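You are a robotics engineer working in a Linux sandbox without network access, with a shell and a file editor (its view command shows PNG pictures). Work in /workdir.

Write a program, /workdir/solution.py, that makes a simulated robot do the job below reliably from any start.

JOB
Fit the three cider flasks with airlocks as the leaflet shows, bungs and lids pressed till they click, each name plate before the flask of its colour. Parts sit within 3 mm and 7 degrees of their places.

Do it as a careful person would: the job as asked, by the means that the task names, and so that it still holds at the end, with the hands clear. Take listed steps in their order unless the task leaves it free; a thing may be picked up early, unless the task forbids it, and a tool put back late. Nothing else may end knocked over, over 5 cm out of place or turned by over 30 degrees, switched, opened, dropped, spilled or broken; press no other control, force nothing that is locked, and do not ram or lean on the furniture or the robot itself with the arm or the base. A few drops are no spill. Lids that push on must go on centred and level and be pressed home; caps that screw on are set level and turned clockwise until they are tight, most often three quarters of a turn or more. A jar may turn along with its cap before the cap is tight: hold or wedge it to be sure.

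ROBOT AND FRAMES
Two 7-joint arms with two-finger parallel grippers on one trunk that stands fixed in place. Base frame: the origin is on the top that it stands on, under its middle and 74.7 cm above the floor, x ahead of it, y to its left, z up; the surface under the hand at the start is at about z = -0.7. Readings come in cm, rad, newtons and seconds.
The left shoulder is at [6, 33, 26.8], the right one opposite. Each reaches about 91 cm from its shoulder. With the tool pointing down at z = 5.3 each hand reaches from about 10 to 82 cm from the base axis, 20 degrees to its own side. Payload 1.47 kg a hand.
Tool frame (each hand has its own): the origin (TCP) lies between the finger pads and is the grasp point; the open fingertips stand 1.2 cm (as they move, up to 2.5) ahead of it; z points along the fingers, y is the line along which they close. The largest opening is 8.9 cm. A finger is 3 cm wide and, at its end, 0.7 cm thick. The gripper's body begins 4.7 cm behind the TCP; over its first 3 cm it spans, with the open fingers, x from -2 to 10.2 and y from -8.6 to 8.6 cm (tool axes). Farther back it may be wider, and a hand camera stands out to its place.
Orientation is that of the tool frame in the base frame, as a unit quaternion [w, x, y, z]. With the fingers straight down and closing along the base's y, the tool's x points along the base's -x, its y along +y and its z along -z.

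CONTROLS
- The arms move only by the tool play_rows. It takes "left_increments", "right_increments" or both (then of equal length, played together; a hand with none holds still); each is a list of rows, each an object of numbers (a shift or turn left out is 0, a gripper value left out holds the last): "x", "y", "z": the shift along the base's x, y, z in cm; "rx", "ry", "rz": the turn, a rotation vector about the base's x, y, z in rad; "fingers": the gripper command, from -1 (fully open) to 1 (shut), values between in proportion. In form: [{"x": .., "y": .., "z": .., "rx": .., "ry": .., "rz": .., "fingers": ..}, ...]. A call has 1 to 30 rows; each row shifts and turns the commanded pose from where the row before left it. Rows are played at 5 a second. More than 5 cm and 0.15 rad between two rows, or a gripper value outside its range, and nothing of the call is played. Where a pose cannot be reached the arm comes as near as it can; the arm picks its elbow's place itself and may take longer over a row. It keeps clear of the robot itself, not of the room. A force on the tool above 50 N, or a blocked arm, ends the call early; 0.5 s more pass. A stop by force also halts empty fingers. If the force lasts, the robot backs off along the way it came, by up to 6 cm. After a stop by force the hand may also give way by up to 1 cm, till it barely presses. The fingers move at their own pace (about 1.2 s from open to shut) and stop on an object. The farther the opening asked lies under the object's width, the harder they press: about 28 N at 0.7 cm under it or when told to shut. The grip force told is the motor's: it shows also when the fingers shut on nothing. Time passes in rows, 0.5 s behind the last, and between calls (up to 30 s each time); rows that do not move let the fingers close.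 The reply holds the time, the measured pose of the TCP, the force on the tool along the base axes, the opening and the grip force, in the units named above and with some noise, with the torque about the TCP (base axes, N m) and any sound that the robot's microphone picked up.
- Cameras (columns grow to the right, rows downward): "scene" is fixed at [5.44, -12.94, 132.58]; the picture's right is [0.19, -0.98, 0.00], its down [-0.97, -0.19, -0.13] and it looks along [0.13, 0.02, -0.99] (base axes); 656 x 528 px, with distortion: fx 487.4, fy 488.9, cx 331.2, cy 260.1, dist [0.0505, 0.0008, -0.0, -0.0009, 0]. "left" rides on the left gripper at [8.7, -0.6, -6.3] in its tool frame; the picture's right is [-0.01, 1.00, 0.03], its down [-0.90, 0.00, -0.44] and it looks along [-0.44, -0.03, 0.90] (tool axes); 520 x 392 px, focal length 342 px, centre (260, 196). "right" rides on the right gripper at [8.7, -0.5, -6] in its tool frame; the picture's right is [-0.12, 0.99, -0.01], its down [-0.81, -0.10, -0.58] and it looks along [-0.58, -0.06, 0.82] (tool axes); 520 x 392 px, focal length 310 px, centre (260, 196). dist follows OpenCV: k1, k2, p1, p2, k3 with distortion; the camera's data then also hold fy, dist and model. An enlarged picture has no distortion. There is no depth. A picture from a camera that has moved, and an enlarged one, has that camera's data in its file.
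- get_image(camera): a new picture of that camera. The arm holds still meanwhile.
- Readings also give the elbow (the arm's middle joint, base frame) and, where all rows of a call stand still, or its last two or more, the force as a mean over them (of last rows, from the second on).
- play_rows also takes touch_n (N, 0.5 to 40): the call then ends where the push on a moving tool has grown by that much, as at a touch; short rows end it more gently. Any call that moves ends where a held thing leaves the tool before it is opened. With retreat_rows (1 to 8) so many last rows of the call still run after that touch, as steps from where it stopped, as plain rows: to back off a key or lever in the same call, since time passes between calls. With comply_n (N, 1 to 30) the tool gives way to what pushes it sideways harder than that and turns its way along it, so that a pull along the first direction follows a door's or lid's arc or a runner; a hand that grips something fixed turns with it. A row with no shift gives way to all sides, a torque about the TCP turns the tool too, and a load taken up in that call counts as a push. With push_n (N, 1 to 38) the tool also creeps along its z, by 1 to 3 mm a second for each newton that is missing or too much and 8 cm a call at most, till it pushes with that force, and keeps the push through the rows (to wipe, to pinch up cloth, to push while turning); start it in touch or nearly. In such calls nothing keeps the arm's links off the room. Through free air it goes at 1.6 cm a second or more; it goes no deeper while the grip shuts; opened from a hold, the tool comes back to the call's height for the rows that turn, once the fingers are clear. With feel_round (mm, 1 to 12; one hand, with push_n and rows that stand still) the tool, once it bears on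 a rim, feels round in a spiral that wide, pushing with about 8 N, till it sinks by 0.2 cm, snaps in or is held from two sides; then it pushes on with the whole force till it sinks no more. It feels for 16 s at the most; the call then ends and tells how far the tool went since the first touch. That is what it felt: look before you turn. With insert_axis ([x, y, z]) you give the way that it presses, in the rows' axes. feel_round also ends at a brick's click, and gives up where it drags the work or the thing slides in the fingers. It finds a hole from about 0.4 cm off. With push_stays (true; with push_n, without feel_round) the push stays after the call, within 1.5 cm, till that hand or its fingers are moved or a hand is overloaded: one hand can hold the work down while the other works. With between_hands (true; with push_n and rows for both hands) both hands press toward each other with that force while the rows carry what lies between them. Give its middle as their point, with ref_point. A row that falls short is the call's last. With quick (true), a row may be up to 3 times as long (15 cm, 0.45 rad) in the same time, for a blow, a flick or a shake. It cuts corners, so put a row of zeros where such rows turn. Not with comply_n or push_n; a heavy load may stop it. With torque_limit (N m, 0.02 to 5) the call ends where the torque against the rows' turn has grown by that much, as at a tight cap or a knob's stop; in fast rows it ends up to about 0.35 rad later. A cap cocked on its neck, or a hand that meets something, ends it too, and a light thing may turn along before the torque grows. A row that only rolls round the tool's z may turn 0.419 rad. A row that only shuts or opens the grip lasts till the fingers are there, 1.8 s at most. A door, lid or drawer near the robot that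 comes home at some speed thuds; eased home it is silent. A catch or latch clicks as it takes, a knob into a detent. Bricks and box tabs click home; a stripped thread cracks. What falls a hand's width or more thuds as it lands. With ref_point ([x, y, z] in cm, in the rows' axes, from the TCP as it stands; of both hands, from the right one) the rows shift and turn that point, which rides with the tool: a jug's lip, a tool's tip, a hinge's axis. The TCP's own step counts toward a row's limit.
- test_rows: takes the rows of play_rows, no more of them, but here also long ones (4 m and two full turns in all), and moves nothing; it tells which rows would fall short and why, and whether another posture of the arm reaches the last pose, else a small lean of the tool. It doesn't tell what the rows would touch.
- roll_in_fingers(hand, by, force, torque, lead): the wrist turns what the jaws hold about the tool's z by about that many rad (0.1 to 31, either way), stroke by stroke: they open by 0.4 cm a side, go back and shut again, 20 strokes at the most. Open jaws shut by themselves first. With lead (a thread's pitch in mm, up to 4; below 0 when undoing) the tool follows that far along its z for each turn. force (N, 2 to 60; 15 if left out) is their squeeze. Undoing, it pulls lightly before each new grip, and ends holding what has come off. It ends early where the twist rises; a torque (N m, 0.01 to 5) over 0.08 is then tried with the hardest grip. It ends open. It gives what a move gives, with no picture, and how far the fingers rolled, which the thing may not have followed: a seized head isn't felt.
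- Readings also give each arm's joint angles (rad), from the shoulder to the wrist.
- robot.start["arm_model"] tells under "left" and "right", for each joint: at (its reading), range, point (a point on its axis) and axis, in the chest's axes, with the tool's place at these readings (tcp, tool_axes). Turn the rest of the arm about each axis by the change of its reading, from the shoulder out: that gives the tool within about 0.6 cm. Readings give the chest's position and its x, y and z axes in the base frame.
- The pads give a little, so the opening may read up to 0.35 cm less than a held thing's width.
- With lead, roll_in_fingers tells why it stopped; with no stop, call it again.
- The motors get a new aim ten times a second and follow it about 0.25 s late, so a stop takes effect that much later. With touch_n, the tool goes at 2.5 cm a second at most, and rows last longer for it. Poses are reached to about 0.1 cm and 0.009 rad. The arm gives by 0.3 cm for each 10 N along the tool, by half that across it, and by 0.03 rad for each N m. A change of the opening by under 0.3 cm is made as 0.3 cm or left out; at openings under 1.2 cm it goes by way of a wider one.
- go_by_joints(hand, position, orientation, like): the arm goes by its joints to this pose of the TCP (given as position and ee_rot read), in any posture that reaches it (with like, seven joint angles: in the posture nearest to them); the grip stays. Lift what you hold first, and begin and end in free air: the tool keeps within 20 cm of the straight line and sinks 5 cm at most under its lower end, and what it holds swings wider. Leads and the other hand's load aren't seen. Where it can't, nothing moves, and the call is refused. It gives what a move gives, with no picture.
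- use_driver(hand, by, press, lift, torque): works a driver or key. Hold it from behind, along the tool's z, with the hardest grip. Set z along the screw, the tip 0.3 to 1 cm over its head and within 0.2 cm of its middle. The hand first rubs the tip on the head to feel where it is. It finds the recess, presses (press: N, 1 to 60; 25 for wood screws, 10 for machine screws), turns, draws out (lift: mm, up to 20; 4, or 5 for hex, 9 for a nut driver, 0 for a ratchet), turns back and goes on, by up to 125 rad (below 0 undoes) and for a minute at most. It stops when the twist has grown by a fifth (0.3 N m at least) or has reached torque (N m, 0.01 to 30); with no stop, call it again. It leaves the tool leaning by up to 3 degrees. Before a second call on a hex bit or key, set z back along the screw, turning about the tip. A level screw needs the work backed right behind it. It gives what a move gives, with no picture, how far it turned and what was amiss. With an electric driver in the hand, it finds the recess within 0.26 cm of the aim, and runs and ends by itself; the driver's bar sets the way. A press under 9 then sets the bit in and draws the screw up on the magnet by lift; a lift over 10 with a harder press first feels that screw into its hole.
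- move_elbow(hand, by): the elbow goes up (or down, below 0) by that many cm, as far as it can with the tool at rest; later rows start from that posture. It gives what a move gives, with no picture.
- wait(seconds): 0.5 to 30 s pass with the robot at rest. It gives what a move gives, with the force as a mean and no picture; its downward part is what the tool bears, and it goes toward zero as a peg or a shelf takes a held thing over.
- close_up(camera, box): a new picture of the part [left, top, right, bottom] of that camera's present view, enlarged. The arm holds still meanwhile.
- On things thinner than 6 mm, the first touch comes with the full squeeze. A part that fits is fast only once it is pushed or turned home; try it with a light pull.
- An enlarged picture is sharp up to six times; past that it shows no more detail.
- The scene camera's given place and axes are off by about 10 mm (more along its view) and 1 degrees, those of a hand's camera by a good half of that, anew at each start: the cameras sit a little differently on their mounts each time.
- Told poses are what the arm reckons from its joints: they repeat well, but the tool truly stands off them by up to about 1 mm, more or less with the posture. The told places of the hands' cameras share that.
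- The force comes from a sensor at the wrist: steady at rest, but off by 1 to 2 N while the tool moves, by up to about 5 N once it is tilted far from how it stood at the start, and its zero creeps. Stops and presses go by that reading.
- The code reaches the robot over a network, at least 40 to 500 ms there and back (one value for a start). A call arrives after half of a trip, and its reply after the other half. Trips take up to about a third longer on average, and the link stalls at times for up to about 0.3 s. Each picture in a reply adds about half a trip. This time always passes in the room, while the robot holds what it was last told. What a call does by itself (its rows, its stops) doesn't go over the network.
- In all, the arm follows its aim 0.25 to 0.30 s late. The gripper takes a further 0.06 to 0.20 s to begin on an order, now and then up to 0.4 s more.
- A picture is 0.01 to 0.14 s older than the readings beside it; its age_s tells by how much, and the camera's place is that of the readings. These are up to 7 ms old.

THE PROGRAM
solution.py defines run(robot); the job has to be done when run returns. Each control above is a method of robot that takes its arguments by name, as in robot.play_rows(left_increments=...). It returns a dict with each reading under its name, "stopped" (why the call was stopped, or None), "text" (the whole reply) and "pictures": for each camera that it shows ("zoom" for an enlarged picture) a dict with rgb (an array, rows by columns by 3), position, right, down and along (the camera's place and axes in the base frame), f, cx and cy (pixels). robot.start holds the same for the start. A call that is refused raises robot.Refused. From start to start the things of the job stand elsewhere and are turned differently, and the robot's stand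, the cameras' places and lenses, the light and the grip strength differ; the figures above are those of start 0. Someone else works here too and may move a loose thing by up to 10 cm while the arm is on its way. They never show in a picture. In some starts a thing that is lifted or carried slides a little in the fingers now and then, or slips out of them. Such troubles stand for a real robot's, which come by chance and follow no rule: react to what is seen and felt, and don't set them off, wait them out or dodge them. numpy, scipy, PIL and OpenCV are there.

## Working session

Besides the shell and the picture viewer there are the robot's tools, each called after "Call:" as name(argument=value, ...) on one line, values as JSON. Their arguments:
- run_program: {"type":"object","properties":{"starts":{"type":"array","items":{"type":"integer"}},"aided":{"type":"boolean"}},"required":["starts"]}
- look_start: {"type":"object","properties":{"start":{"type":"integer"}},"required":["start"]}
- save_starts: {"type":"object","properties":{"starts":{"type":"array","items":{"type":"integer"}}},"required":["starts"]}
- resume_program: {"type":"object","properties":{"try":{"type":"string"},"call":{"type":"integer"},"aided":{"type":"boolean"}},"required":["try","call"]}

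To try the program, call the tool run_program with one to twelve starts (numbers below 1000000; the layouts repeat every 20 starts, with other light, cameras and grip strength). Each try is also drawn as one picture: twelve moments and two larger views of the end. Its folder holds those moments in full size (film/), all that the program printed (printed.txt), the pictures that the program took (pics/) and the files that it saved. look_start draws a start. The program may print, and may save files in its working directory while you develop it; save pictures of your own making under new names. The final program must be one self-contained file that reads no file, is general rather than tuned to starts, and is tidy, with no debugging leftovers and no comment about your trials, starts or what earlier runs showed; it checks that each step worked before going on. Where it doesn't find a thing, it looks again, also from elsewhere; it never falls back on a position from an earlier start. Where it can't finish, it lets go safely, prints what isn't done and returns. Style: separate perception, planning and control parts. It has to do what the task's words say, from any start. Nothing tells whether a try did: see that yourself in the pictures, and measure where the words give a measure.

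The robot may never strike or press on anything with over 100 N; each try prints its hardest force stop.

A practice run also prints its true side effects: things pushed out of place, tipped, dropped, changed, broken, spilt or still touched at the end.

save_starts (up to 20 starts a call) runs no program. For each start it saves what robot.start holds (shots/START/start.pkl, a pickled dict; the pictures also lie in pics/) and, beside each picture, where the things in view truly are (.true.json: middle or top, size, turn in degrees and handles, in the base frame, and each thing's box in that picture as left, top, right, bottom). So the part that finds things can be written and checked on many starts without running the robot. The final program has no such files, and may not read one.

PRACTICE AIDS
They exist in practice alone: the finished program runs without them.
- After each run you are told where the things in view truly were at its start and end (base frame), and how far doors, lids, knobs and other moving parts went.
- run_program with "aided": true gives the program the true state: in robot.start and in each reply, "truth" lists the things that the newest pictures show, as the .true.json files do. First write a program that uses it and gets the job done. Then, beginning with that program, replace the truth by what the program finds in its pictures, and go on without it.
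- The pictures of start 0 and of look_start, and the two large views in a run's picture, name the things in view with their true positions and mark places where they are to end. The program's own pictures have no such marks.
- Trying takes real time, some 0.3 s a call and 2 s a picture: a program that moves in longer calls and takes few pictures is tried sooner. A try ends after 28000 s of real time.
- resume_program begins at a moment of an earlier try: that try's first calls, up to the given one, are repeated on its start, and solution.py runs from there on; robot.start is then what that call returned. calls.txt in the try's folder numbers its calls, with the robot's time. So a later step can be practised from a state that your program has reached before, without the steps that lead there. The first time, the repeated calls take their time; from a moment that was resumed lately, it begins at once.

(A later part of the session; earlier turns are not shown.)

```bash
cd /workdir; cat src/30_planning.py
```

```text
# ======================================================================================
# Planning: free space and the ways through it
# ======================================================================================

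CRUISE_LEVEL = 31.0  # over the table; nothing on it is taller, and all long moves stay above it
CRUISE_SLACK = 0.3  # how far from their limits the joints stay in long moves
WORK_SLACK = 0.12
LOOK_BACK = 9.5  # how far the hand stands off to see past its fingers
HAND_MARGIN = 0.25
LINK_MARGIN = 1.5
SELF_MARGIN = 2.5  # the robot stops an arm that comes nearer to itself
FAR = 5.0  # clearances are not told apart beyond this


def gaps(spheres, others):
    """The least distance between two sets of spheres, for each of many pairs of sets."""
    here, there = spheres[..., :3], others[..., :3]
    squares = (length(here) ** 2)[..., None] + (length(there) ** 2)[..., None, :]
    apart = np.sqrt(np.maximum(squares - 2 * here @ np.swapaxes(there, -1, -2), 0))
    return (apart - spheres[..., 3:] - others[..., None, :, 3]).min(axis=(-1, -2))


def lookout(arm, heading, pitch):
    """A high, compact posture, turned inward by heading, its camera tipped outward by pitch."""
    shoulder, elbow = -0.1, 1.0
    wrist = np.pi - shoulder - elbow - np.radians(pitch) + np.arcsin(arm.mount[0, 2])
    return np.array([np.radians(heading), shoulder, 0, elbow, 0, wrist, 0])


@dataclass(eq=False)
class Visit:
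    """A way down from cruise level: by a pose to look from, and one straight above the goal."""

    arm: Arm
    entry_posture: np.ndarray
    entry: np.ndarray
    look: np.ndarray
    above: np.ndarray
    goal: np.ndarray
    cost: float

    def moved(self, motion):
        return replace(self, look=motion @ self.look, above=motion @ self.above, goal=motion @ self.goal)


class Space:
    """The room that one arm has, with its fingers at one or more openings and perhaps a load."""

    def __init__(self, world, arm, other_arm, openings, load=None, ignore=()):
        self.arm, self.table, self.things = arm, world.table, world.things(but=ignore)
        self.hand = np.vstack([hand_spheres(opening, arm.mount) for opening in np.atleast_1d(openings)])
        self.load = np.pad(load.corners, ((0, 0), (0, 1))) if load else np.empty((0, 4))
        self.load = self.load[::1 + len(self.load) // 30]
        self.robot = np.vstack([MAST - (0, 0, 0, SELF_MARGIN - LINK_MARGIN), other_arm])
        self.things += [Thing(ARM_GUARD, thing.pose) for thing in self.things if thing.shape is ARM_FOOT]

    def from_things(self, spheres):
        centres, radii = spheres[..., :3].reshape(-1, 3), spheres[..., 3].ravel()
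        clear = np.full(len(centres), FAR)
        for thing in self.things:
            near = np.flatnonzero(length(centres - thing.middle) < thing.radius + radii + FAR)
            if len(near):
                clear[near] = np.minimum(clear[near], thing.distance(centres[near]) - radii[near])
        return clear.reshape(spheres.shape[:-1]).min(axis=-1, initial=FAR)

    def height(self, spheres):
        return (spheres[..., 2] - spheres[..., 3]).min(axis=-1) - self.table

    def hand_room(self, tools):
        """The clearance that the hand has to spare at each tool pose."""
        hand = carried_spheres(tools, self.hand)
        return np.minimum(self.from_things(hand) - HAND_MARGIN, FAR * self.height(hand))

    def laden_hand(self, tools):
        return carried_spheres(tools, np.vstack([self.hand, self.load]))

    def laden_room(self, tools):
        return self.from_things(self.laden_hand(tools)) - HAND_MARGIN

    def arm_room(self, postures):
        """The clearance that the links have to spare, and the whole arm from the robot itself."""
        links, hand = self.arm.link_spheres(postures), self.laden_hand(self.arm.tool_at(postures))
        joints = np.concatenate([[joint] * len(row) for joint, row in LINKS])
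        moving = links[:, joints > 0]
        own = np.min([gaps(hand, links[:, joints < 5]), gaps(links[:, joints > 3], links[:, joints < 2]),
                      gaps(hand, self.robot), gaps(moving, self.robot)], axis=0)
        return np.minimum(own - SELF_MARGIN, np.minimum(self.from_things(moving), self.height(moving)) - LINK_MARGIN)

    def cruise_room(self, postures):
        """As arm_room, for a hand and forearm that also have to stay above the cruise level."""
        forearm = self.arm.link_spheres(postures)[:, -11:]
        outer = np.concatenate([self.laden_hand(self.arm.tool_at(postures)), forearm], axis=1)
        return np.min([self.arm_room(postures) - 1.0, self.from_things(outer) - LINK_MARGIN,
                       self.height(outer) - CRUISE_LEVEL], axis=0)

    def effort(self, postures, start):
        """How awkward each posture is, and how far from a start."""
        travel = np.abs(postures - start) @ (0.25, 0.15, 0.25, 0.1, 0.2, 0.1, 0.08)
        twist = 0.3 * np.abs(postures[:, [2, 4]]).sum(axis=1) + 3 * ramp(postures[:, 1], -0.7, -1.4)
        strain = ramp(self.arm.slack(postures), 0.7, 0.0) + 2 * ramp(postures[:, 3], 1.0, 0.4)
        return travel + twist + strain + sum(4 * ramp(length(postures - bad), 0.9, 0.3) for bad in self.arm.shunned)

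    def stand_offs(self, tools, distance):
        """For each tool pose, one farther back along the fingers, swerving if need be, and the room on the way."""
        backs, room = tools.copy(), np.full(len(tools), -FAR)
        for swerve in (0, 0.3 * Y, -0.3 * Y, 0.4 * X, -0.4 * X):
            tight = np.flatnonzero(room < 0.5)
            if len(tight):
                ends = tools[tight] @ shifted(distance * (swerve - Z))
                gained = self.laden_room(np.linspace(tools[tight], ends, 6)[1:]).min(axis=0)
                better = gained > room[tight] + 0.1
                backs[tight[better]], room[tight[better]] = ends[better], gained[better]
        return backs, room

    def visit(self, tools, lift, start):
        """The easiest visit to any of some tool poses, or None."""
        tools = tools[self.hand_room(tools) > 0]
        if not len(tools):
            return None
        aboves = shifted(lift * Z) @ tools
        looks, room = self.stand_offs(aboves, LOOK_BACK - lift)
        room = np.minimum(room, self.hand_room(np.linspace(tools, aboves, 3)).min(axis=0))
        free = np.flatnonzero(room > 0)
        postures, index = self.arm.solve(tools[free], swivels=16)
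        index = free[index]
        costs = self.effort(postures, start) + ramp(room, 1.0, 0.0)[index]
        order = np.argsort(costs)[:150]
        order = order[(self.arm.slack(postures[order]) > WORK_SLACK) & (self.arm_room(postures[order]) > 0)]
        for _ in range(min(len(order), 6)):
            best, which = order[0], index[order[0]]
            way_out = self.way_out(postures[best], tools[which], aboves[which], looks[which])
            if way_out:
                entry, posture = way_out
                cost = (costs[best] + self.effort(posture[None], start)[0]) / 2
                return Visit(self.arm, posture, entry, looks[which], aboves[which], tools[which], cost)
            order = order[length(postures[order] - postures[best]) > 0.5]
            if not len(order):
                break
        return None

    def followed(self, posture, poses):
        """The posture at the end of a row of tool poses, if the arm has room all along it."""
        postures = self.arm.follow(posture, poses)
        if postures is None or self.arm.slack(postures).min() < WORK_SLACK or self.arm_room(postures).min() < 0:
            return None
        return postures[-1] if np.abs(np.diff([posture, *postures], axis=0)).max() < 0.4 else None

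    def way_out(self, posture, goal, above, look):
        """A tool pose at cruise level that straight moves lead to from a goal, and the posture there."""
        posture = self.followed(posture, straight_line(goal, above, 3.0) + straight_line(above, look, 3.0))
        if posture is None:
            return None
        outward = unit((look[:3, 3] - self.arm.shoulder) * (1, 1, 0))
        rise = max(CRUISE_LEVEL + 1.0 - self.height(self.laden_hand(look)), 0.0)
        for out, aside in ((0, 0), (-10, 0), (12, 0), (-20, 0), (22, 0), (8, 20), (8, -20), (-8, 28), (-8, -28)):
            entry = shifted(out * outward + aside * np.cross(Z, outward) + rise * Z) @ look
            poses = np.array(straight_line(look, entry, 3.0))
            if self.laden_room(poses).min() > HAND_MARGIN:
                end = self.followed(posture, poses)
                if end is not None and self.cruises(end[None])[0]:
                    return entry, end
        return None

    def at_ease(self, postures):
        """Whether each posture keeps well away from the joints' limits and from a stretched elbow."""
        return (self.arm.slack(postures) > CRUISE_SLACK) & (postures[..., 1] > -1.1) & (postures[..., 3] > 0.75)

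    def cruises(self, postures):
        """Whether each posture is fit to begin or end a long move."""
        return self.at_ease(postures) & (self.cruise_room(postures) > 0)

    def viewpoints(self, target, direction, distance, upward=np.zeros(3)):
        """Postures at cruise level, best first, from which the camera sees a target.

        They are near the wanted direction and distance, with the picture's top towards upward.
        """
        dome = [np.cos(lean) * Z + np.sin(lean) * level_direction(full_circle(10)) for lean in (0.2, 0.5, 0.8)]
        rays = np.vstack([unit(direction + 1e-3), *dome])
        eyes = target + distance * np.vstack([rays, 1.25 * rays])
        blocked = np.any([thing.hides(target, eyes) & (thing.distance(target[None]) > 1) for thing in self.things], 0)
        x, y, z = unit(target - eyes).T
        aimed = shifted(eyes) @ turned(Z, np.arctan2(y, x)) @ turned(Y, np.arccos(z))
        cameras = (aimed[:, None] @ turned(Z, full_circle(12))).reshape(-1, 4, 4)
        tools = cameras @ inverse(self.arm.mount)
        astray = 5 * length(rays - rays[0])
        costs = np.repeat(np.concatenate([astray, astray + 0.6]) + 3 * blocked, 12)
        costs += cameras[:, :3, 1] @ upward + 2 * ramp(tools[:, 2, 2], -0.7, 0.0)
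        costs += 10 * (self.height(self.laden_hand(tools)) < CRUISE_LEVEL)
        postures, index = self.arm.solve(tools, swivels=8)
        postures = postures[np.argsort(costs[index] + self.effort(postures, self.arm.posture))[:400]]
        postures = postures[self.cruises(postures)]
        eyes = (self.arm.tool_at(postures) @ self.arm.mount)[:, :3, 3]
        sights = np.insert(np.linspace(eyes, target, 12, axis=1)[:, 3:], 3, 4.0, axis=2)
        hidden = np.minimum(gaps(sights, self.arm.link_spheres(postures)), gaps(sights, self.robot)) < 0
        return postures[np.argsort(hidden, kind="stable")]

    def detours(self, start, goal, count=500):
        """Postures at cruise level by way of which a joint motion might go, the nearest first."""
        chance, tucked = np.random.default_rng(0), lookout(self.arm, 0, -15)
        tucked[[0, 6]] = (start + goal)[[0, 6]] / 2
        vias = chance.dirichlet((1, 1, 0.5), count) @ [start, goal, tucked]
        vias += np.linspace(0, 1.2, count)[:, None] * chance.normal(size=(count, 7))
        vias = vias[self.cruises(vias)]
        return vias[np.argsort(length(vias - start) ** 2 + length(vias - goal) ** 2)]

    def routes(self, start, goal, trail=()):
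        """Rows of postures from start to goal with free joint motions between them, the most direct first.

        The last ones begin by going back along the arm's trail; an empty hand can pass where it has come.
        """
        def is_free(here, there, leeway=0.0):
            sweep = np.linspace(here, there, 2 + int(np.abs(there - here).max() / 0.08))
            return self.cruise_room(sweep).min() >= needed - leeway

        needed = min(0.0, self.cruise_room(np.array([start, goal])).min() - 0.2)
        if is_free(start, goal):
            yield self.stops(start, goal)
        firsts, lasts = [], []
        for via in self.detours(start, goal):
            chains = []
            if is_free(start, via):
                firsts.append(via)
                chains = [[via, last] for last in lasts]
            if is_free(via, goal):
                lasts.append(via)
                chains = [[via] if first is via else [first, via] for first in firsts]
            for chain in sorted(chains, key=lambda chain: length(chain[-1] - chain[0]))[:4]:
                if is_free(chain[0], chain[-1]):
                    yield [stop for leg in itertools.pairwise([start, *chain, goal]) for stop in self.stops(*leg)]
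                    break
        for count, earlier in enumerate(trail):
            if is_free(start, earlier, FAR * (earlier is trail[-1] and not len(self.load))):
                yield from (self.stops(start, earlier) + route for route in self.routes(earlier, goal, trail[:count]))
                break

    def is_roundabout(self, start, goal):
        """Whether the way from one posture to another is much longer than the straight one, if there is any."""
        route = next(self.routes(start, goal), None)
        return not route or length(np.diff([start, *route], axis=0)).sum() > length(goal - start) + 1.0

    def stops(self, start, goal):
        """Cuts a joint motion into pieces in which the tool stays near the straight line."""
        shares = np.linspace(0, 1, 9)
        for count in range(1, 8):
            stops = np.linspace(start, goal, count + 1)
            track = self.arm.tool_at(np.linspace(stops[:-1], stops[1:], len(shares)))[..., :3, 3]
            chord = track[0] + shares[:, None, None] * (track[-1] - track[0])
            sag = np.minimum(track[0], track[-1])[:, 2] - track[..., 2]
            if length(track - chord).max() < 14 and sag.max() < 3:
                break
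        return list(stops[1:])


def parking(world, arm):
    """The lookout that is turned as far outward as the wall allows."""
    postures = np.array([lookout(arm, heading, -15) for heading in range(50, -81, -10)])
    room = Space(world, arm, MAST, FULL_OPENING).cruise_room(postures)
    best = np.argmax(np.minimum(room, 0))
    return postures[best + np.cumprod(room[best + 1:] > 0).sum()]


def working_space(world, arms, arm, openings, **details):
    """The room that an arm has while the other one is parked."""
    other = arms[arm is arms[0]]
    return Space(world, arm, other.spheres(other.parking), openings, **details)


# ======================================================================================
# Planning: grasps and transfers
# ======================================================================================

PICK_PLAY = 1.3  # how much wider than a part the fingers open to come down on it
PLACE_PLAY = 0.7  # and to leave it
LOWEST_GRIP = 0.3  # how near to the table they come


@dataclass(eq=False)
class Grasp:
    """A tool pose in the frame of a part, and the part's width there."""

    pose: np.ndarray
    width: float
    cost: float


@dataclass(eq=False)
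class Transfer:
    """How one arm takes a part to its seat or, if there is none, to another place on the bench."""

    part: Thing
    grasp: Grasp
    pick: Visit
    place: Visit
    seat: Thing = None

    @property
    def cost(self):
        return self.grasp.cost + self.pick.cost + self.place.cost


def fingertip_place(grip, scale, lean, reach):
    """Where in a part's xz plane the fingertips come, so that no corner of them is more than reach past its axis."""
    x, z = PAD_WIDTH * (2 * lean / np.pi - 0.5) - grip.aside, grip.low * scale
    if reach < FAR:
        x = min(x, reach - PAD_WIDTH * np.cos(lean))
        z = max(z + min(x, 0) * np.tan(lean), LOWEST_GRIP)
    return np.array([x, 0, z]) + PAD_WIDTH / 2 * np.array([np.cos(lean), 0, np.sin(lean)])


def grasps(part):
    """Ways to hold a part, the tool leaning about the line along which it closes; the easiest come first.

    They come from the part's top, unless it stands on that.
    """
    kind, found = part.shape, []
    frame, grips, reaches, widest = np.eye(4), kind.grips, [FAR], kind.solids[0].corners
    if not is_upright(part):
        grips = [grip for grip in grips if grip.width > 0.95 * np.ptp(widest[:, 0])]
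        reaches = [widest[:, 1].max() * part.scale - LOWEST_GRIP]
    if part.pose[2, 2] < -0.5:
        frame = shifted(kind.height * part.scale * Z) @ turned(X, np.pi)
        grips = [Grip(grips[0].width, kind.height - widest[:, 2].max() + LOWEST_GRIP, np.pi / 2)]
    elif 0.6 < reaches[0] < FAR:
        reaches.append(0.6)
    tilts = np.radians(np.linspace(-90, 90, 13 if kind.is_round else 25))
    for grip, tilt, reach in itertools.product(grips, tilts, reaches):
        lean, width = abs(tilt), grip.width * part.scale
        tip = fingertip_place(grip, part.scale, lean, reach) * (np.sign(tilt), 1, 1)
        pose = turned(Z, grip.spin) @ shifted(tip) @ turned(Y, np.pi - tilt) @ shifted(-fingertip(width) * Z)
        low_camera = max(tilt, 0) * (6 if width < EDGE_ON_WIDTH else 1.5)
        cost = 0.5 * lean + 1.2 * lean ** 2 + low_camera + grip.cost + (reach < reaches[0])
        found.append(Grasp(frame @ pose, width, cost))
    return sorted(found, key=lambda grasp: grasp.cost)


def closings(part):
    """A part's widths, each with the frames about its widest solid whose y runs across it there, more or less level."""
    kind = part.shape
    frame = part.pose @ shifted(part.scale * kind.solids[0].frame[:3, 3])
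    ends = part.pose @ shifted(part.scale * kind.middle) @ turned(X, [-np.pi / 2, np.pi / 2])
    spins = [full_circle(24)] if kind.is_round else [full_circle(2), full_circle(2) + np.pi / 2]
    for frames in [frame @ turned(Z, spin) for spin in spins] + [ends]:
        width = np.ptp(part.corners @ frames[0, :3, 1])
        frames = frames[np.abs(frames[:, 2, 1]) < 0.45]
        if len(frames) and width + PICK_PLAY < FULL_OPENING:
            yield width, frames


def pinches(part, bite):
    """A part's widths, each with many tool poses in which the pads reach over it by at least some bite."""
    core, floor = part.to_world(part.shape.solids[0].core), part.corners[:, 2].min() + LOWEST_GRIP
    offsets = [(x, 0, z) for x in (0, -0.6, 0.6, -1.2, 1.2, -2.6, 2.6) for z in (1.0, 0.4, -0.6, -1.5)]
    for width, frames in closings(part):
        tips = (frames[:, None, None] @ turned(Y, full_circle(24))[:, None] @ shifted(offsets)).reshape(-1, 4, 4)
        tips = tips[tips[:, 2, 2] < -0.2]
        lowest = tips[:, 2, 3] - np.abs(tips[:, 2, :2]) @ (PAD_WIDTH / 2, (width + PICK_PLAY) / 2 + 0.7)
        tips = tips @ shifted(np.outer(np.maximum(floor - lowest, 0) / tips[:, 2, 2], Z))
        x, _, z = carried(inverse(tips), core).T
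        tips = tips[np.minimum(PAD_WIDTH / 2 - np.abs(x), -z).max(axis=0) > bite]
        yield width, np.random.default_rng(0).permutation(tips)[:800] @ shifted(-fingertip(width) * Z)


def spun(part):
    """The poses that all put a part in the same place; in one of them its y is level."""
    if not part.shape.is_round:
        return part.pose @ turned(Z, full_circle(2))
    return part.pose @ turned(Z, np.arctan2(part.pose[2, 1], part.pose[2, 0]) + full_circle(24))


def nearest_spin(part, other):
    """Of the poses that put a part in the same place, the one nearest to the pose of another."""
    relative = inverse(part.pose) @ other.pose
    spin = np.arctan2(relative[1, 0] - relative[0, 1], relative[0, 0] + relative[1, 1])
    return part.pose @ turned(Z, spin if part.shape.is_round else np.pi * np.round(spin / np.pi))


def free_spots(world, arms):
    """Roomy places on the bench within easy reach, the best first."""
    spots = world.bench_grid(4.0).reshape(-1, 3)
    room = np.min([thing.distance(spots) for thing in world.things()] + [length(spots) - 10], axis=0)
    reaches = np.array([length((spots - arm.shoulder)[:, :2]) for arm in arms])
    awkward = ramp(reaches, 60, 85) + ramp(reaches, 35, 15)
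    costs = awkward.mean(axis=0) + 2 * awkward.min(axis=0)
    costs += 3 * ramp(room, 14, 4) + length(spots - world.rack.middle) / 60
    for _ in range(8):
        best = spots[np.argmin(costs + 100 * (room < 6))]
        costs[length(spots - best) < 12] = np.inf
        yield best


def bench_visits(world, arms, opening, height):
    """Visits that bring upright fingers to a height over free places on the bench."""
    upright = turned(Z, full_circle(12)) @ turned(Y, np.pi)
    for spot in free_spots(world, arms):
        tools = shifted(spot + (height + fingertip(opening)) * Z) @ upright
        for arm in sorted(arms, key=lambda arm: length(arm.shoulder - world.rack.middle)):
            if visit := working_space(world, arms, arm, opening).visit(tools, 1.0, arm.posture):
                yield visit


class Planner:
    """Plans how one part is moved."""

    def __init__(self, world, arms, part):
        self.world, self.arms, self.part = world, arms, part
        self.holds = [(arm, grasp) for grasp in grasps(part) for arm in arms]
        self.pick_here = cache(lambda arm, grasp: self.pick(arm, grasp, spun(part)))

    def visit(self, arm, grasp, poses, play, lift, start):
        load, openings = replace(self.part, pose=inverse(grasp.pose)), (grasp.width, grasp.width + play)
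        space = working_space(self.world, self.arms, arm, openings, load=load, ignore=[self.part])
        return space.visit(poses @ grasp.pose, lift, start)

    def pick(self, arm, grasp, poses):
        on_table = self.part.corners[:, 2].min() < self.world.table + 1 and self.part.shape.is_round
        return self.visit(arm, grasp, poses, PICK_PLAY, 0.8 + (0 if on_table else self.part.shape.depth), arm.posture)

    def place(self, arm, grasp, poses, start):
        return self.visit(arm, grasp, poses, PLACE_PLAY, self.part.shape.depth + 1.3, start)

    def transfer(self, poses):
        """The easiest way to take the part to any of some poses in one grasp, or None."""
        best = None
        for arm, grasp in self.holds:
            if best and grasp.cost + 1.0 > best.cost:
                break
            pick = self.pick_here(arm, grasp)
            place = pick and self.place(arm, grasp, poses, pick.entry_posture)
            if place and (not best or grasp.cost + pick.cost + place.cost < best.cost):
                best = Transfer(self.part, grasp, pick, place)
        return best

    def to_seat(self, seat):
        transfer = self.transfer(shifted(seat.shape.let_go * Z) @ spun(seat))
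        return transfer and replace(transfer, seat=seat)

    def seating_grasps(self, seat):
        """The easiest few arms and grasps with which the part could be put into a seat."""
        poses = shifted(seat.shape.let_go * Z) @ spun(seat)
        able = ((arm, grasp) for grasp in grasps(seat) for arm in self.arms
                if self.place(arm, grasp, poses, arm.posture))
        return list(itertools.islice(able, 3))

    def to_bench(self, attitude, onward):
        """A transfer that rests the part on the bench so that one of some arms and grasps can take it on, or None."""
        if not any(self.pick_here(arm, grasp) for arm, grasp in self.holds):
            return None
        rested = resting(self.part.shape, self.part.scale, attitude, 0.0)
        for spot in free_spots(self.world.without(self.part), self.arms):
            poses = shifted(spot) @ turned(Z, full_circle(12)) @ rested.pose
            handy = [spun(replace(rested, pose=pose))[::2] for pose in poses
                     if any(self.pick(arm, grasp, pose[None]) for arm, grasp in onward)]
            if handy and (transfer := self.transfer(np.vstack(handy))):
                return transfer
        return None

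    def towards(self, seat):
        """The first transfer on the part's way to a seat: it is stood up or, failing that, laid on its side."""
        kind, onward = seat.shape, self.seating_grasps(seat)
        lying = resting(kind, seat.scale, turned(Y if kind.is_round else -X, np.radians(kind.tilts[0])), 0.0)
        righting = [grasp for grasp in grasps(lying) if 0.4 < -grasp.pose[2, 2] < 0.8]
        return onward and (self.to_bench(np.eye(4), onward)
                           or self.to_bench(lying.pose, list(itertools.product(self.arms, righting))))

    def into_the_open(self):
        """A transfer that takes the part out of a tight place by whatever can be got hold of, or None."""
        part = self.part
        rested = resting(part.shape, part.scale, part.pose, 0.0)
        for bite, arm in itertools.product((0.9, 0.3), self.arms):
            for width, tools in pinches(part, bite):
                space = working_space(self.world, self.arms, arm, (width, width + PICK_PLAY), ignore=[part])
                pick = space.visit(tools, 0.8, arm.posture)
                for spot in free_spots(self.world.without(part), self.arms) if pick else ():
                    grasp = Grasp(inverse(part.pose) @ pick.goal, width, 0.0)
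                    poses = shifted(spot) @ turned(Z, full_circle(12)) @ rested.pose
                    if place := self.place(arm, grasp, poses, pick.entry_posture):
                        return Transfer(part, grasp, pick, place)
        return None


def next_transfer(world, arms, seat):
    """What to move next so as to fill a seat: a part for it, straight or by way of the bench, or a part in its way."""
    def plans():
        yield from (Planner(world, arms, part).to_seat(seat) for part in parts)
        yield from (Planner(world, arms, part).towards(seat) for part in parts)
        for part, other in itertools.product(parts, world.parts(*AIRLOCK)):
            if other is not part and length(other.middle - [part.middle, seat.middle]).min() < 15:
                unhindered = Planner(world.without(other), arms, part)
                if unhindered.to_seat(seat) or unhindered.towards(seat):
                    yield Planner(world, arms, other).to_bench(np.eye(4), [(arm, grasps(other)[0]) for arm in arms])
        for planner in (Planner(world, arms, part) for part in parts):
            yield planner.seating_grasps(seat) and planner.into_the_open()

    parts = sorted(world.parts(seat.shape), key=lambda part: world.rack.to_local(part.middle)[0])
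    parts = [part for part in parts if length(part.middle - seat.middle) < 4] or parts
    return next(filter(None, plans()), None)
```

```bash
cd /workdir; cat src/40_control.py
```

```text
# ======================================================================================
# Control: the arms and their cameras
# ======================================================================================

TOUCH = 4.0  # the least force that is told from the sensor's noise
LEAST_STIFFNESS = 10.0  # of an outstretched arm, in N for each cm
TOOL_STEP = 0.1  # the least by which the tool moves along an axis


class Setback(Exception):
    """A step did not work out; what comes next depends on what is then seen."""


class Refusal(Setback):
    """The robot has not begun a move."""


class Driver:
    """Moves one arm at a time, and keeps the other one out of its way."""

    def __init__(self, robot, world):
        self.robot, self.world = robot, world
        self.arms = [Arm(side, robot.start) for side in ("left", "right")]
        self.clicks = 0

    def other(self, arm):
        return self.arms[arm is self.arms[0]]

    def space(self, arm, opening, **details):
        return working_space(self.world, self.arms, arm, opening, **details)

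    def call(self, control, **arguments):
        """Runs a control that moves, and takes in its readings."""
        try:
            reply = getattr(self.robot, control)(**arguments)
        except self.robot.Refused as refusal:
            raise Refusal(f"{control} was refused: {refusal}") from refusal
        self.clicks += any(sound in str(reply.get("heard")) for sound in ("snap", "click"))
        for arm in self.arms:
            arm.read(reply)
        for arm in self.arms:
            if arm.load and not arm.is_gripping:  # the grip also slackens for a moment when a part slides
                arm.read(self.robot.wait(seconds=1.0))
            if arm.load and not arm.is_gripping:
                lost, arm.load = replace(arm.load, pose=arm.tool @ arm.load.pose), None
                self.world.lose(lost)
                raise Setback(f"the {lost.shape.name} has left the fingers")
        return reply

    def look(self, arm):
        picture = self.robot.get_image(camera=arm.side)["pictures"][arm.side]
        other = self.other(arm)
        return View(picture, arm, np.vstack([MAST, arm.link_spheres(arm.posture), other.spheres(other.posture)]))

    def play(self, arm, rows, **options):
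        for first in range(0, len(rows), 30):
            reply = self.call("play_rows", **{f"{arm.side}_increments": rows[first:first + 30]}, **options)
            if reply["stopped"]:
                break
        return reply

    def set_fingers(self, arm, opening):
        self.play(arm, [{"fingers": float(np.clip(1 - 2 * opening / FULL_OPENING, -1, 1))}] * 2)

    def move(self, arm, goal, stride=3.0, **options):
        """Takes the tool straight to a pose. Returns whether nothing stopped it."""
        poses = [arm.tool, *straight_line(arm.tool, goal, stride)]
        steps = [np.concatenate(difference(*pair)).tolist() for pair in itertools.pairwise(poses)]
        rows = [dict(zip(("x", "y", "z", "rx", "ry", "rz"), step)) for step in steps]
        return not self.play(arm, rows, **options)["stopped"]

    def ease(self, arm, goal):
        """The same slowly, and no farther than to a touch."""
        return self.move(arm, goal, 0.4, touch_n=TOUCH)

    def centre(self, arm, goal):
        """Nudges the tool about a pose until the held part stands right on its place, and stays there.

        The tool follows its aim in steps, which each end a little differently. The first nudges find out where
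        these are taken. The aim is left half way between two, or the tool would step aside as the fingers open.
        """
        aim, lags, was_there = np.zeros(3), [], False
        for count in range(26):
            lags.append(arm.tool[:3, 3] - aim)
            error = carried(goal, arm.load.middle) - carried(arm.tool, arm.load.middle)
            is_there = count > 1 and length(error[:2]) < 0.02 + 0.0025 * count and abs(error[2]) < TOOL_STEP
            is_held_up = length(aim) > 4 * TOOL_STEP
            if (is_there and was_there) or is_held_up:
                break
            if count <= 1:
                nudge = np.copysign(TOOL_STEP / 3, error)
            elif is_there:
                nudge = lags[-1] - (np.min(lags, axis=0) + np.max(lags, axis=0)) / 2
            else:
                nudge = 0.5 * error + 0.4 * TOOL_STEP * (-1) ** (count // 2) * Z
            aim, was_there = aim + nudge, is_there
            self.play(arm, [dict(zip("xyz", nudge.tolist()))])

    def arrive(self, arm, goal, gently=False, play=0.25):
        """Takes the tool through free air to a pose, and makes sure that it gets there."""
        for _ in range(3):
            unhindered = self.move(arm, goal, 0.5, touch_n=TOUCH) if gently else self.move(arm, goal)
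            shift, turn = difference(arm.tool, goal)
            if length(shift) < play and length(turn) < 0.12 * play:
                return
            if not unhindered:
                break
        raise Setback(f"the {arm.side} hand is held up {length(shift):.1f} cm from its aim")

    def reach(self, arm, goal, gently=False):
        """The same on the way down to a part or a place, noting the way back."""
        arm.way_back.append(arm.tool)
        self.arrive(arm, goal, gently)

    def back_out(self, arm, keep=0):
        """Retraces the way by which the hand has come down, but for its first so many legs."""
        for goal in arm.way_back[keep:][::-1]:
            self.arrive(arm, goal, play=0.8)
            arm.way_back.pop()

    def sink(self, arm, goal, force):
        """Goes straight down past the level of a pose until a force is met. Returns how far above it the tool ends.

        If the force is not met, what the arm has not followed of the move is taken back.
        """
        aim = at_level(arm.tool, goal[2, 3] - 0.4 - force / LEAST_STIFFNESS)
        if self.move(arm, aim, 0.25, touch_n=force):
            self.play(arm, [{"z": (arm.tool[2, 3] - aim[2, 3]).item() / 3}] * 3)
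        return arm.tool[2, 3] - goal[2, 3]

    def swing(self, arm, posture):
        arm.trail.append(arm.posture)
        tool = arm.tool_at(posture)
        x, y, z, w = Rotation.from_matrix(tool[:3, :3]).as_quat().tolist()
        reply = self.call("go_by_joints", hand=arm.side, position=tool[:3, 3].tolist(),
                          orientation=[w, x, y, z], like=posture.tolist())
        if reply["stopped"]:
            raise Setback(reply["stopped"])

    def travel(self, arm, posture):
        """Takes an arm to a posture by its joints, at cruise level. If a leg is refused, it goes another way."""
        def is_untried(route):
            legs = itertools.pairwise([arm.posture, *route])
            return all(length(np.hstack(leg) - tried) > 0.5 for leg in legs for tried in refused)

        self.back_out(arm)
        other, refused = self.other(arm), []
        space = Space(self.world, arm, other.spheres(other.posture), arm.opening, arm.load)
        for _ in range(5):
            route = next(filter(is_untried, space.routes(arm.posture, posture, arm.trail)), None)
            if not route:
                break
            try:
                for stop in route:
                    self.swing(arm, stop)
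                return
            except Refusal:
                refused.append(np.hstack([arm.posture, stop]))
        arm.shunned.append(posture)
        raise Setback(f"the {arm.side} arm has no free way")

    def park(self, arm):
        if arm.way_back or np.abs(arm.posture - arm.parking).max() > 0.3:
            self.travel(arm, arm.parking)

    def withdraw(self):
        for arm in self.arms:
            with suppress(Setback):
                self.park(arm)

    def bring(self, arm, posture):
        self.park(self.other(arm))
        self.travel(arm, posture)

    def enter(self, visit):
        self.bring(visit.arm, visit.entry_posture)
        self.reach(visit.arm, visit.look)


# ======================================================================================
# Control: looking round
# ======================================================================================

# Whence the rack is looked at: the bearing in its frame, the angle from the vertical, and the picture's top.
RACK_SIGHTS = np.radians([(0, 35, 90), (90, 40, 90), (180, 35, 90), (-90, 15, 0)])
MOST_LOOKS = 16  # in one search


class Scout:
    """Takes the pictures from which the world is known."""

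    def __init__(self, driver):
        self.driver, self.world, self.arms = driver, driver.world, driver.arms
        self.losses_searched = 0

    def viewpoints(self, arms, *view):
        """Arms and postures for a view. Those come last that take the arm a long way round from its parking."""
        remote = []
        for arm in arms:
            space = self.driver.space(arm, arm.opening)
            for posture in space.viewpoints(*view)[:9:8]:
                if space.is_roundabout(arm.parking, posture):
                    remote.append((arm, posture))
                else:
                    yield arm, posture
        yield from remote

    def look_at(self, target, direction, distance, upward=np.zeros(3), arms=None):
        """A list with a view of a target by the handiest arm; it is empty if no arm can take one."""
        arms = arms or sorted(self.arms, key=lambda arm: abs(length((target - arm.shoulder)[:2]) - 35))
        for arm, posture in self.viewpoints(arms, target, direction, distance, upward):
            with suppress(Setback):
                self.driver.bring(arm, posture)
                return [self.driver.look(arm)]
        return []

    def locate_rack(self):
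        """Looks out from high up until the rack is found. Returns the views."""
        headings, views = {arm: min(arm.heading, 25) for arm in self.arms}, []
        for turn, pitch in ((0, -12), (35, -12), (0, -30), (0, 10), (70, -12)):
            for arm in sorted(self.arms, key=lambda arm: -arm.tool[2, 3]):
                with suppress(Setback):
                    self.driver.bring(arm, lookout(arm, headings[arm] + turn, pitch))
                    arm.parking = arm.parking if turn else arm.posture
                    views.append(self.driver.look(arm))
            self.world.rack = views and find_rack(views, self.arms, self.world.fixtures)
            if self.world.rack:
                return views
        raise Setback("the rack is not to be seen")

    def study_rack(self, views, swerve):
        """Adds views from all round the rack, and calibrates the cameras on it."""
        rack = self.world.rack
        for arm in sorted(self.arms, key=lambda arm: -length(arm.shoulder - rack.middle)):
            for bearing, slant, top in RACK_SIGHTS:
                direction = np.cos(slant) * Z + np.sin(slant) * level_direction(bearing + swerve)
                direction, upward = np.array([direction, level_direction(top)]) @ rack.pose[:3, :3].T
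                views += self.look_at(rack.middle, direction, 46, upward, [arm])
        self.world.rack = calibrate(rack, views, self.world.screens())

    def feel_bench(self, views):
        """Finds the height of the bench by touch, and makes the cameras agree with it."""
        driver, world, opening, height = self.driver, self.world, 2.0, 1.2
        for visit in itertools.islice(bench_visits(world, self.arms, opening, height), 3):
            with suppress(Setback):
                driver.set_fingers(visit.arm, opening)
                driver.enter(visit)
                driver.reach(visit.arm, visit.goal, gently=True)
                error = driver.sink(visit.arm, shifted(-height * Z) @ visit.goal, 1.5 * TOUCH)
                driver.back_out(visit.arm)
                if abs(error) < 0.7:
                    for thing in [world.rack, *world.loose]:
                        thing.pose = shifted(error * Z) @ thing.pose
                    world.rack = calibrate(world.rack, views, world.screens(), rise=0.0)
                    for part in world.parts(*KINDS):
                        part.scale = world.rack.scale
                    return

    def survey(self):
        """Finds the rack and all that lies about. Returns the kind of name plate for each flask."""
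        world = self.world
        world.fixtures = [Thing(ARM_FOOT, shifted(arm.shoulder * (1, 1, 0))) for arm in self.arms]
        world.fixtures.append(Thing(MAST_FOOT, np.eye(4)))
        views = self.locate_rack()
        world.fixtures.append(Thing(WALL, world.rack.pose))
        for arm in self.arms:
            arm.parking = parking(world, arm)
        for swerve in (0.0, 0.6, -0.6):
            self.study_rack(views, swerve)
            if plates := match_plates(views, world):
                self.search(list(views), FURNITURE)
                self.feel_bench(views)
                return plates
        raise Setback("the colours of the flasks can't be told apart")

    def search(self, views, furniture=()):
        """Looks over the bench until all parts, and any furniture asked for, are found or no place is left.

        It begins with two looks at each place where something has lately gone missing.
        """
        def looks_at(place, radius=6):
            return sum(length(place - spot) < radius for spot in tried)

        world, tried = self.world, []
        losses, self.losses_searched = world.losses[self.losses_searched:], len(world.losses)
        for count in range(MOST_LOOKS + 1):
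            targets = [loss for loss in losses if looks_at(loss, 12) < 2]
            if not targets or count == MOST_LOOKS:
                doubtful = take_stock(world, views) if views else []
                world.admit([thing for thing in doubtful if thing.shape in KINDS and looks_at(thing.middle) > 2])
                wants_parts = any(map(world.missing, KINDS))
                unsure = [thing.middle for thing in doubtful
                          if world.missing(thing.shape) and looks_at(thing.middle) <= 2 * (thing.shape in KINDS)]
                unseen = least_seen(views, world, 2.5 if wants_parts else 1.0, tried, losses)
                targets = unsure + unseen if count % 3 < 2 else unseen + unsure
                if count == MOST_LOOKS or not (targets and any(map(world.missing, [*KINDS, *furniture]))):
                    break
            tried.append(targets[0])
            away = unit((targets[0] - world.rack.middle) * (1, 1, 0))
            views += self.look_at(targets[0], Z + 0.2 * away + 0.3 * level_direction(2.4 * count), 46)
        world.admit(doubtful)
        self.driver.withdraw()


# ======================================================================================
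# Control: moving the parts
# ======================================================================================

SEATING_PLAY = 0.35  # how far above its place a part may seem to stop and still be in it
SEEN_PLAY = 0.5  # and how far from it it may seem to the camera
CENTRE_PLAYS = (0.18, 0.25)  # the same for a part that nothing centres: at first, and once it has been set anew
SEEN_TILT = 0.12
HELD_PRESS = 28.0  # with more than this, a part slides in the fingers
BEFORE_SLOT = 0.8  # how far in front of its slot a plate is stood to be gripped anew


class Fitter:
    """Carries out one transfer."""

    def __init__(self, driver, transfer):
        self.driver, self.world, self.transfer = driver, driver.world, transfer
        self.arm, self.kind, self.width = transfer.pick.arm, transfer.part.shape, transfer.grasp.width
        self.origin = transfer.pick

    def part_at(self, visit):
        """The part as it stands when the hand is at the goal of a visit."""
        return replace(self.transfer.part, pose=visit.goal @ inverse(self.transfer.grasp.pose))

    def has_room(self, visit, play):
        space = self.driver.space(self.arm, (self.width, self.width + play), ignore=[self.transfer.part])
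        return space.hand_room(np.array([visit.above, visit.goal])).min() > -HAND_MARGIN

    def look_at_part(self, expected):
        """Returns the part's pose as it is seen now, provided that it is near the expected one."""
        part = self.transfer.part
        follow_up(self.world, self.driver.look(self.arm), part)
        seen = replace(part, pose=nearest_spin(part, expected))
        is_gone = part not in self.world.loose or length(seen.corners - expected.corners).max() > 1.2
        if is_gone or seen.pose[:3, 2] @ expected.pose[:3, 2] < 0.97:
            raise Setback(f"the {self.kind.name} does not lie as it was seen")
        return seen.pose

    def take(self):
        """Comes down on the part, with a last look just before the fingers pass it, and grips it."""
        driver, arm, part = self.driver, self.arm, self.transfer.part
        driver.back_out(arm)
        driver.set_fingers(arm, self.width + PICK_PLAY)
        driver.enter(self.origin)
        planned = self.part_at(self.origin)
        pose = self.look_at_part(planned)
        self.origin = self.origin.moved(pose @ inverse(planned.pose))
        if not self.has_room(self.origin, PICK_PLAY):
            raise Setback(f"the fingers have no room beside the {self.kind.name}")
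        poses = np.array(straight_line(self.origin.look, self.origin.above, 0.5))
        driver.reach(arm, poses[part.distance(carried(poses, fingertip(arm.opening) * Z)) > 0.8][-1], gently=True)
        if not has_stayed(part, driver.look(arm), self.world):
            self.world.lose(part)
            raise Setback(f"the {self.kind.name} has been moved")
        driver.arrive(arm, self.origin.above, gently=True)
        driver.reach(arm, self.origin.goal, gently=True)
        self.world.loose.remove(part)
        self.grip(replace(part, pose=pose))

    def grip(self, part):
        """Closes the fingers on a part, which centres it between them."""
        driver, arm = self.driver, self.arm
        driver.set_fingers(arm, self.width - self.kind.squeeze)
        if not (arm.is_gripping and -0.8 < arm.opening - self.width < 0.45):
            self.world.lose(part)
            driver.set_fingers(arm, self.width + PICK_PLAY)
            raise Setback(f"the fingers have not closed on the {self.kind.name}")
        in_hand = inverse(arm.tool) @ part.pose
        arm.load = replace(part, pose=shifted(-replace(part, pose=in_hand).middle * Y) @ in_hand)

    def corrected(self, planned, view, held, at_rack):
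        """A visit, corrected by where a view shows the held part and, if it goes there, the rack."""
        self.arm.load = replace(held, pose=inverse(view.tool) @ held.pose)
        offset = rack_offset(view, self.world, held) if at_rack else np.eye(4)
        goal = offset @ self.part_at(planned).pose @ inverse(self.arm.load.pose)
        visit = planned.moved(goal @ inverse(planned.goal))
        visit.above = shifted(planned.above[:3, 3] - planned.goal[:3, 3]) @ goal
        if at_rack and not self.has_room(visit, PLACE_PLAY):
            raise Setback(f"the {self.kind.name} sits too far askew in the fingers")
        return visit

    def line_up(self, planned, at_rack):
        """Brings the held part over its place, as the camera sees both. Returns the corrected visit."""
        driver, arm = self.driver, self.arm
        driver.reach(arm, planned.above, gently=not at_rack)
        for _ in range(3):
            view = driver.look(arm)
            held = find_held(replace(arm.load, pose=view.tool @ arm.load.pose), view)
            visit = self.corrected(planned, view, held, at_rack)
            shift, turn = difference(arm.tool, visit.above)
            driver.move(arm, visit.above, 1.0)
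            if length(shift) < 0.4 and length(turn) < 0.05:
                break
        return visit

    def square_up(self, planned):
        """Stands a plate that is held by its faces on the board and grips it anew. Returns the corrected visit.

        The camera sees it edge-on, and can't tell how it has swung on the way.
        """
        driver, arm, seat = self.driver, self.arm, self.transfer.seat
        stand = planned.moved(shifted(self.kind.depth * seat.scale * Z - BEFORE_SLOT * seat.pose[:3, 1]))
        driver.reach(arm, stand.above)
        arm.way_back.append(arm.tool)
        driver.sink(arm, stand.goal, TOUCH)
        self.let_go()
        driver.move(arm, stand.goal, 1.0)
        self.grip(self.part_at(stand))
        view = driver.look(arm)
        return self.corrected(planned, view, find_standing(self.part_at(stand), view, self.world), at_rack=True)

    def let_go(self):
        self.arm.load = None
        self.driver.set_fingers(self.arm, max(self.width, self.arm.opening) + PLACE_PLAY)

    def set_down(self, planned):
        """Rests the part on the bench, or in the place from which it was taken."""
        driver, arm = self.driver, self.arm
        driver.enter(planned)
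        visit = self.line_up(planned, at_rack=False)
        arm.way_back.append(arm.tool)
        for _ in range(3):
            if driver.sink(arm, visit.goal, TOUCH) < SEATING_PLAY:
                break
        self.let_go()
        self.world.loose.append(self.part_at(planned))

    def lower(self, goal):
        """Lowers the held part, harder if it catches on a rim. Returns how far above its place it stops."""
        driver, arm = self.driver, self.arm
        driver.ease(arm, shifted((self.kind.depth + 0.4) * Z) @ goal)
        height = driver.sink(arm, goal, TOUCH)
        return height if height < SEATING_PLAY else driver.sink(arm, goal, 2 * TOUCH)

    def feel_in(self, goal):
        """Feels round with a held part that bears on a rim. Returns whether it has gone in."""
        arm, kind = self.arm, self.kind
        self.driver.play(arm, [{}] * 10, push_n=min(kind.press + 2, HELD_PRESS), feel_round=5, insert_axis=[0, 0, -1])
        return arm.tool[2, 3] - goal[2, 3] < max(SEATING_PLAY, 0.4 * kind.depth)

    def insert(self, planned):
        """Puts the held part into its place, feeling round for it if need be. Returns whether it is in."""
        driver, arm, kind = self.driver, self.arm, self.kind
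        goal = self.line_up(planned, at_rack=True).goal
        arm.way_back.append(arm.tool)
        if kind.let_go:
            if is_clear := driver.ease(arm, goal):
                driver.centre(arm, goal)
            return is_clear
        height = self.lower(goal)
        return height < SEATING_PLAY or (height < kind.depth + SEATING_PLAY and self.feel_in(goal))

    def insert_edge_on(self, planned):
        """The same for a plate that is held by its faces, which is tried at several places over its slot.

        If it stops half way in, it has swung in the fingers.
        """
        driver, arm, seat = self.driver, self.arm, self.transfer.seat
        visit, depth = self.square_up(planned), self.kind.depth * seat.scale
        for shift in (0.0, 0.3, -0.3, 0.6, -0.6, 0.0):
            goal = shifted(shift * seat.pose[:3, 0]) @ visit.goal
            over = shifted((depth + 0.7) * Z) @ goal
            driver.move(arm, at_level(arm.tool, over[2, 3]))
            arm.way_back[-1] = shifted(Z) @ over
            driver.move(arm, over, 0.5)
            height = self.lower(goal)
            if height < depth - 0.25:
                return height < SEATING_PLAY
        return height < depth + SEATING_PLAY and self.feel_in(goal)

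    def press_home(self):
        """Presses on the part's closed top with the fingertips."""
        driver, arm, part = self.driver, self.arm, self.transfer.seat
        opening, tool = 1.5, arm.tool
        corner = -PAD_WIDTH / 2 * np.clip(tool[2, 0] / 0.2, -1, 1)
        tip = carried(tool, (corner, 0, fingertip(opening)))
        tip[2] = Thing(finger_shape(opening), tool).corners[:, 2].min()
        touching = shifted(part.to_world(self.kind.height * Z) - tip) @ tool
        driver.arrive(arm, at_level(tool, touching[2, 3] + 1.2))
        arm.way_back[2:] = [arm.tool]
        driver.set_fingers(arm, opening)
        if arm.is_gripping:
            self.let_go()
            raise Setback(f"the {self.kind.name} stands too high to be pressed")
        driver.arrive(arm, shifted(1.2 * Z) @ touching)
        arm.way_back.append(arm.tool)
        driver.sink(arm, touching, self.kind.press)

    def check_seated(self):
        """Looks whether the part is in its seat; if not, it counts as loose or lost again."""
        seat = self.transfer.seat
        self.driver.back_out(self.arm, keep=1)
        found = find_seated(seat, self.driver.look(self.arm), self.world)
        if not found:
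            self.world.lose(seat)
            raise Setback(f"the {self.kind.name} is not where it was left")
        is_set_anew = bool(length(self.transfer.part.middle - seat.middle) < 1)
        is_off = length(found.middle - seat.middle) > (SEEN_PLAY if self.kind.press else CENTRE_PLAYS[is_set_anew])
        if self.kind.clicks or is_off or found.pose[2, 2] < np.cos(SEEN_TILT):
            self.world.loose.append(found)
            raise Setback(f"the {self.kind.name} is not home")

    def seat(self):
        """Puts the part into its seat, and makes sure that it is home: by its click if it has one."""
        def has_clicked():
            return self.kind.clicks and driver.clicks > clicks

        driver, arm, place = self.driver, self.arm, self.transfer.place
        driver.enter(place)
        clicks = driver.clicks
        insert = self.insert_edge_on if self.width < EDGE_ON_WIDTH else self.insert
        for _ in range(3):
            driver.back_out(arm, keep=1)
            if insert(place) or has_clicked():
                break
        else:
            raise Setback(f"the {self.kind.name} does not go into its place")
        if not (self.kind.let_go or has_clicked()):
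            driver.sink(arm, arm.tool, min(self.kind.press, HELD_PRESS))
        self.let_go()
        if self.kind.clicks and not has_clicked():
            with suppress(Setback):
                self.press_home()
        if not has_clicked():
            self.check_seated()


# ======================================================================================
# Control: the job
# ======================================================================================

FLASK_ORDER = (1, 0, 2)  # the middle flask is the hardest to get at once the others are fitted
ATTEMPTS = 6


class Job:
    """Works through the leaflet's steps."""

    def __init__(self, robot):
        self.world = World()
        self.driver = Driver(robot, self.world)
        self.scout = Scout(self.driver)

    def plan(self, kind, flask):
        """The next transfer towards filling a seat, or None.

        Parts that can't be got at may have been mistaken, as may a rest next to them; they are looked for anew.
        """
        world = self.world
        for _ in range(2):
            if len(world.losses) > self.scout.losses_searched or not world.parts(kind):
                self.scout.search([])
            transfer, parts = next_transfer(world, self.driver.arms, world.seat(kind, flask)), world.parts(kind)
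            if transfer or not parts:
                return transfer
            for thing in world.parts(kind, REST):
                if any(thing.distance(part.corners).min() < 6 for part in parts):
                    world.lose(thing)
        return None

    def attempt(self, transfer, flask):
        fitter = Fitter(self.driver, transfer)
        try:
            fitter.take()
            if transfer.seat:
                fitter.seat()
                self.world.fitted[fitter.kind, flask] = transfer.seat
                fitter.arm.shunned.clear()
            else:
                fitter.set_down(transfer.place)
            self.driver.back_out(fitter.arm)
        except Setback as setback:
            print(f"Setback: {setback}.")
            fitter.arm.shunned.append(fitter.arm.posture)
            self.recover(fitter)

    def recover(self, fitter):
        """Puts back what is still held, and lifts the hand clear."""
        for _ in range(3):
            with suppress(Setback):
                if fitter.arm.load:
                    fitter.set_down(fitter.origin)
                self.driver.back_out(fitter.arm)
                return
        raise Setback(f"the {fitter.arm.side} hand can't be got clear")

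    def fill(self, kind, flask):
        for _ in range(ATTEMPTS):
            if (kind, flask) in self.world.fitted or not (transfer := self.plan(kind, flask)):
                break
            self.attempt(transfer, flask)

    def work(self):
        """Goes round the flasks twice in each step, as a seat may be easier to fill once other parts are gone."""
        plates = self.scout.survey()
        for flask in 2 * FLASK_ORDER:
            self.fill(plates[flask], flask)
        for step, kind in enumerate(AIRLOCK):
            for flask in 2 * FLASK_ORDER:
                if step == 0 or (AIRLOCK[step - 1], flask) in self.world.fitted:
                    self.fill(kind, flask)

    def report(self):
        undone = []
        for flask, where in enumerate(("left", "middle", "right")):
            for name, kinds in [("name plate", PLATES)] + [(kind.name, [kind]) for kind in AIRLOCK]:
                if not any((kind, flask) in self.world.fitted for kind in kinds):
                    undone.append(f"the {name} of the {where} flask")
        print("Not done: " + ", ".join(undone) + "." if undone else "All three flasks are fitted.")


def run(robot):
    job = Job(robot)
    try:
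        job.work()
    except Setback as setback:
        print(f"Giving up: {setback}.")
    job.driver.withdraw()
    job.report()
```

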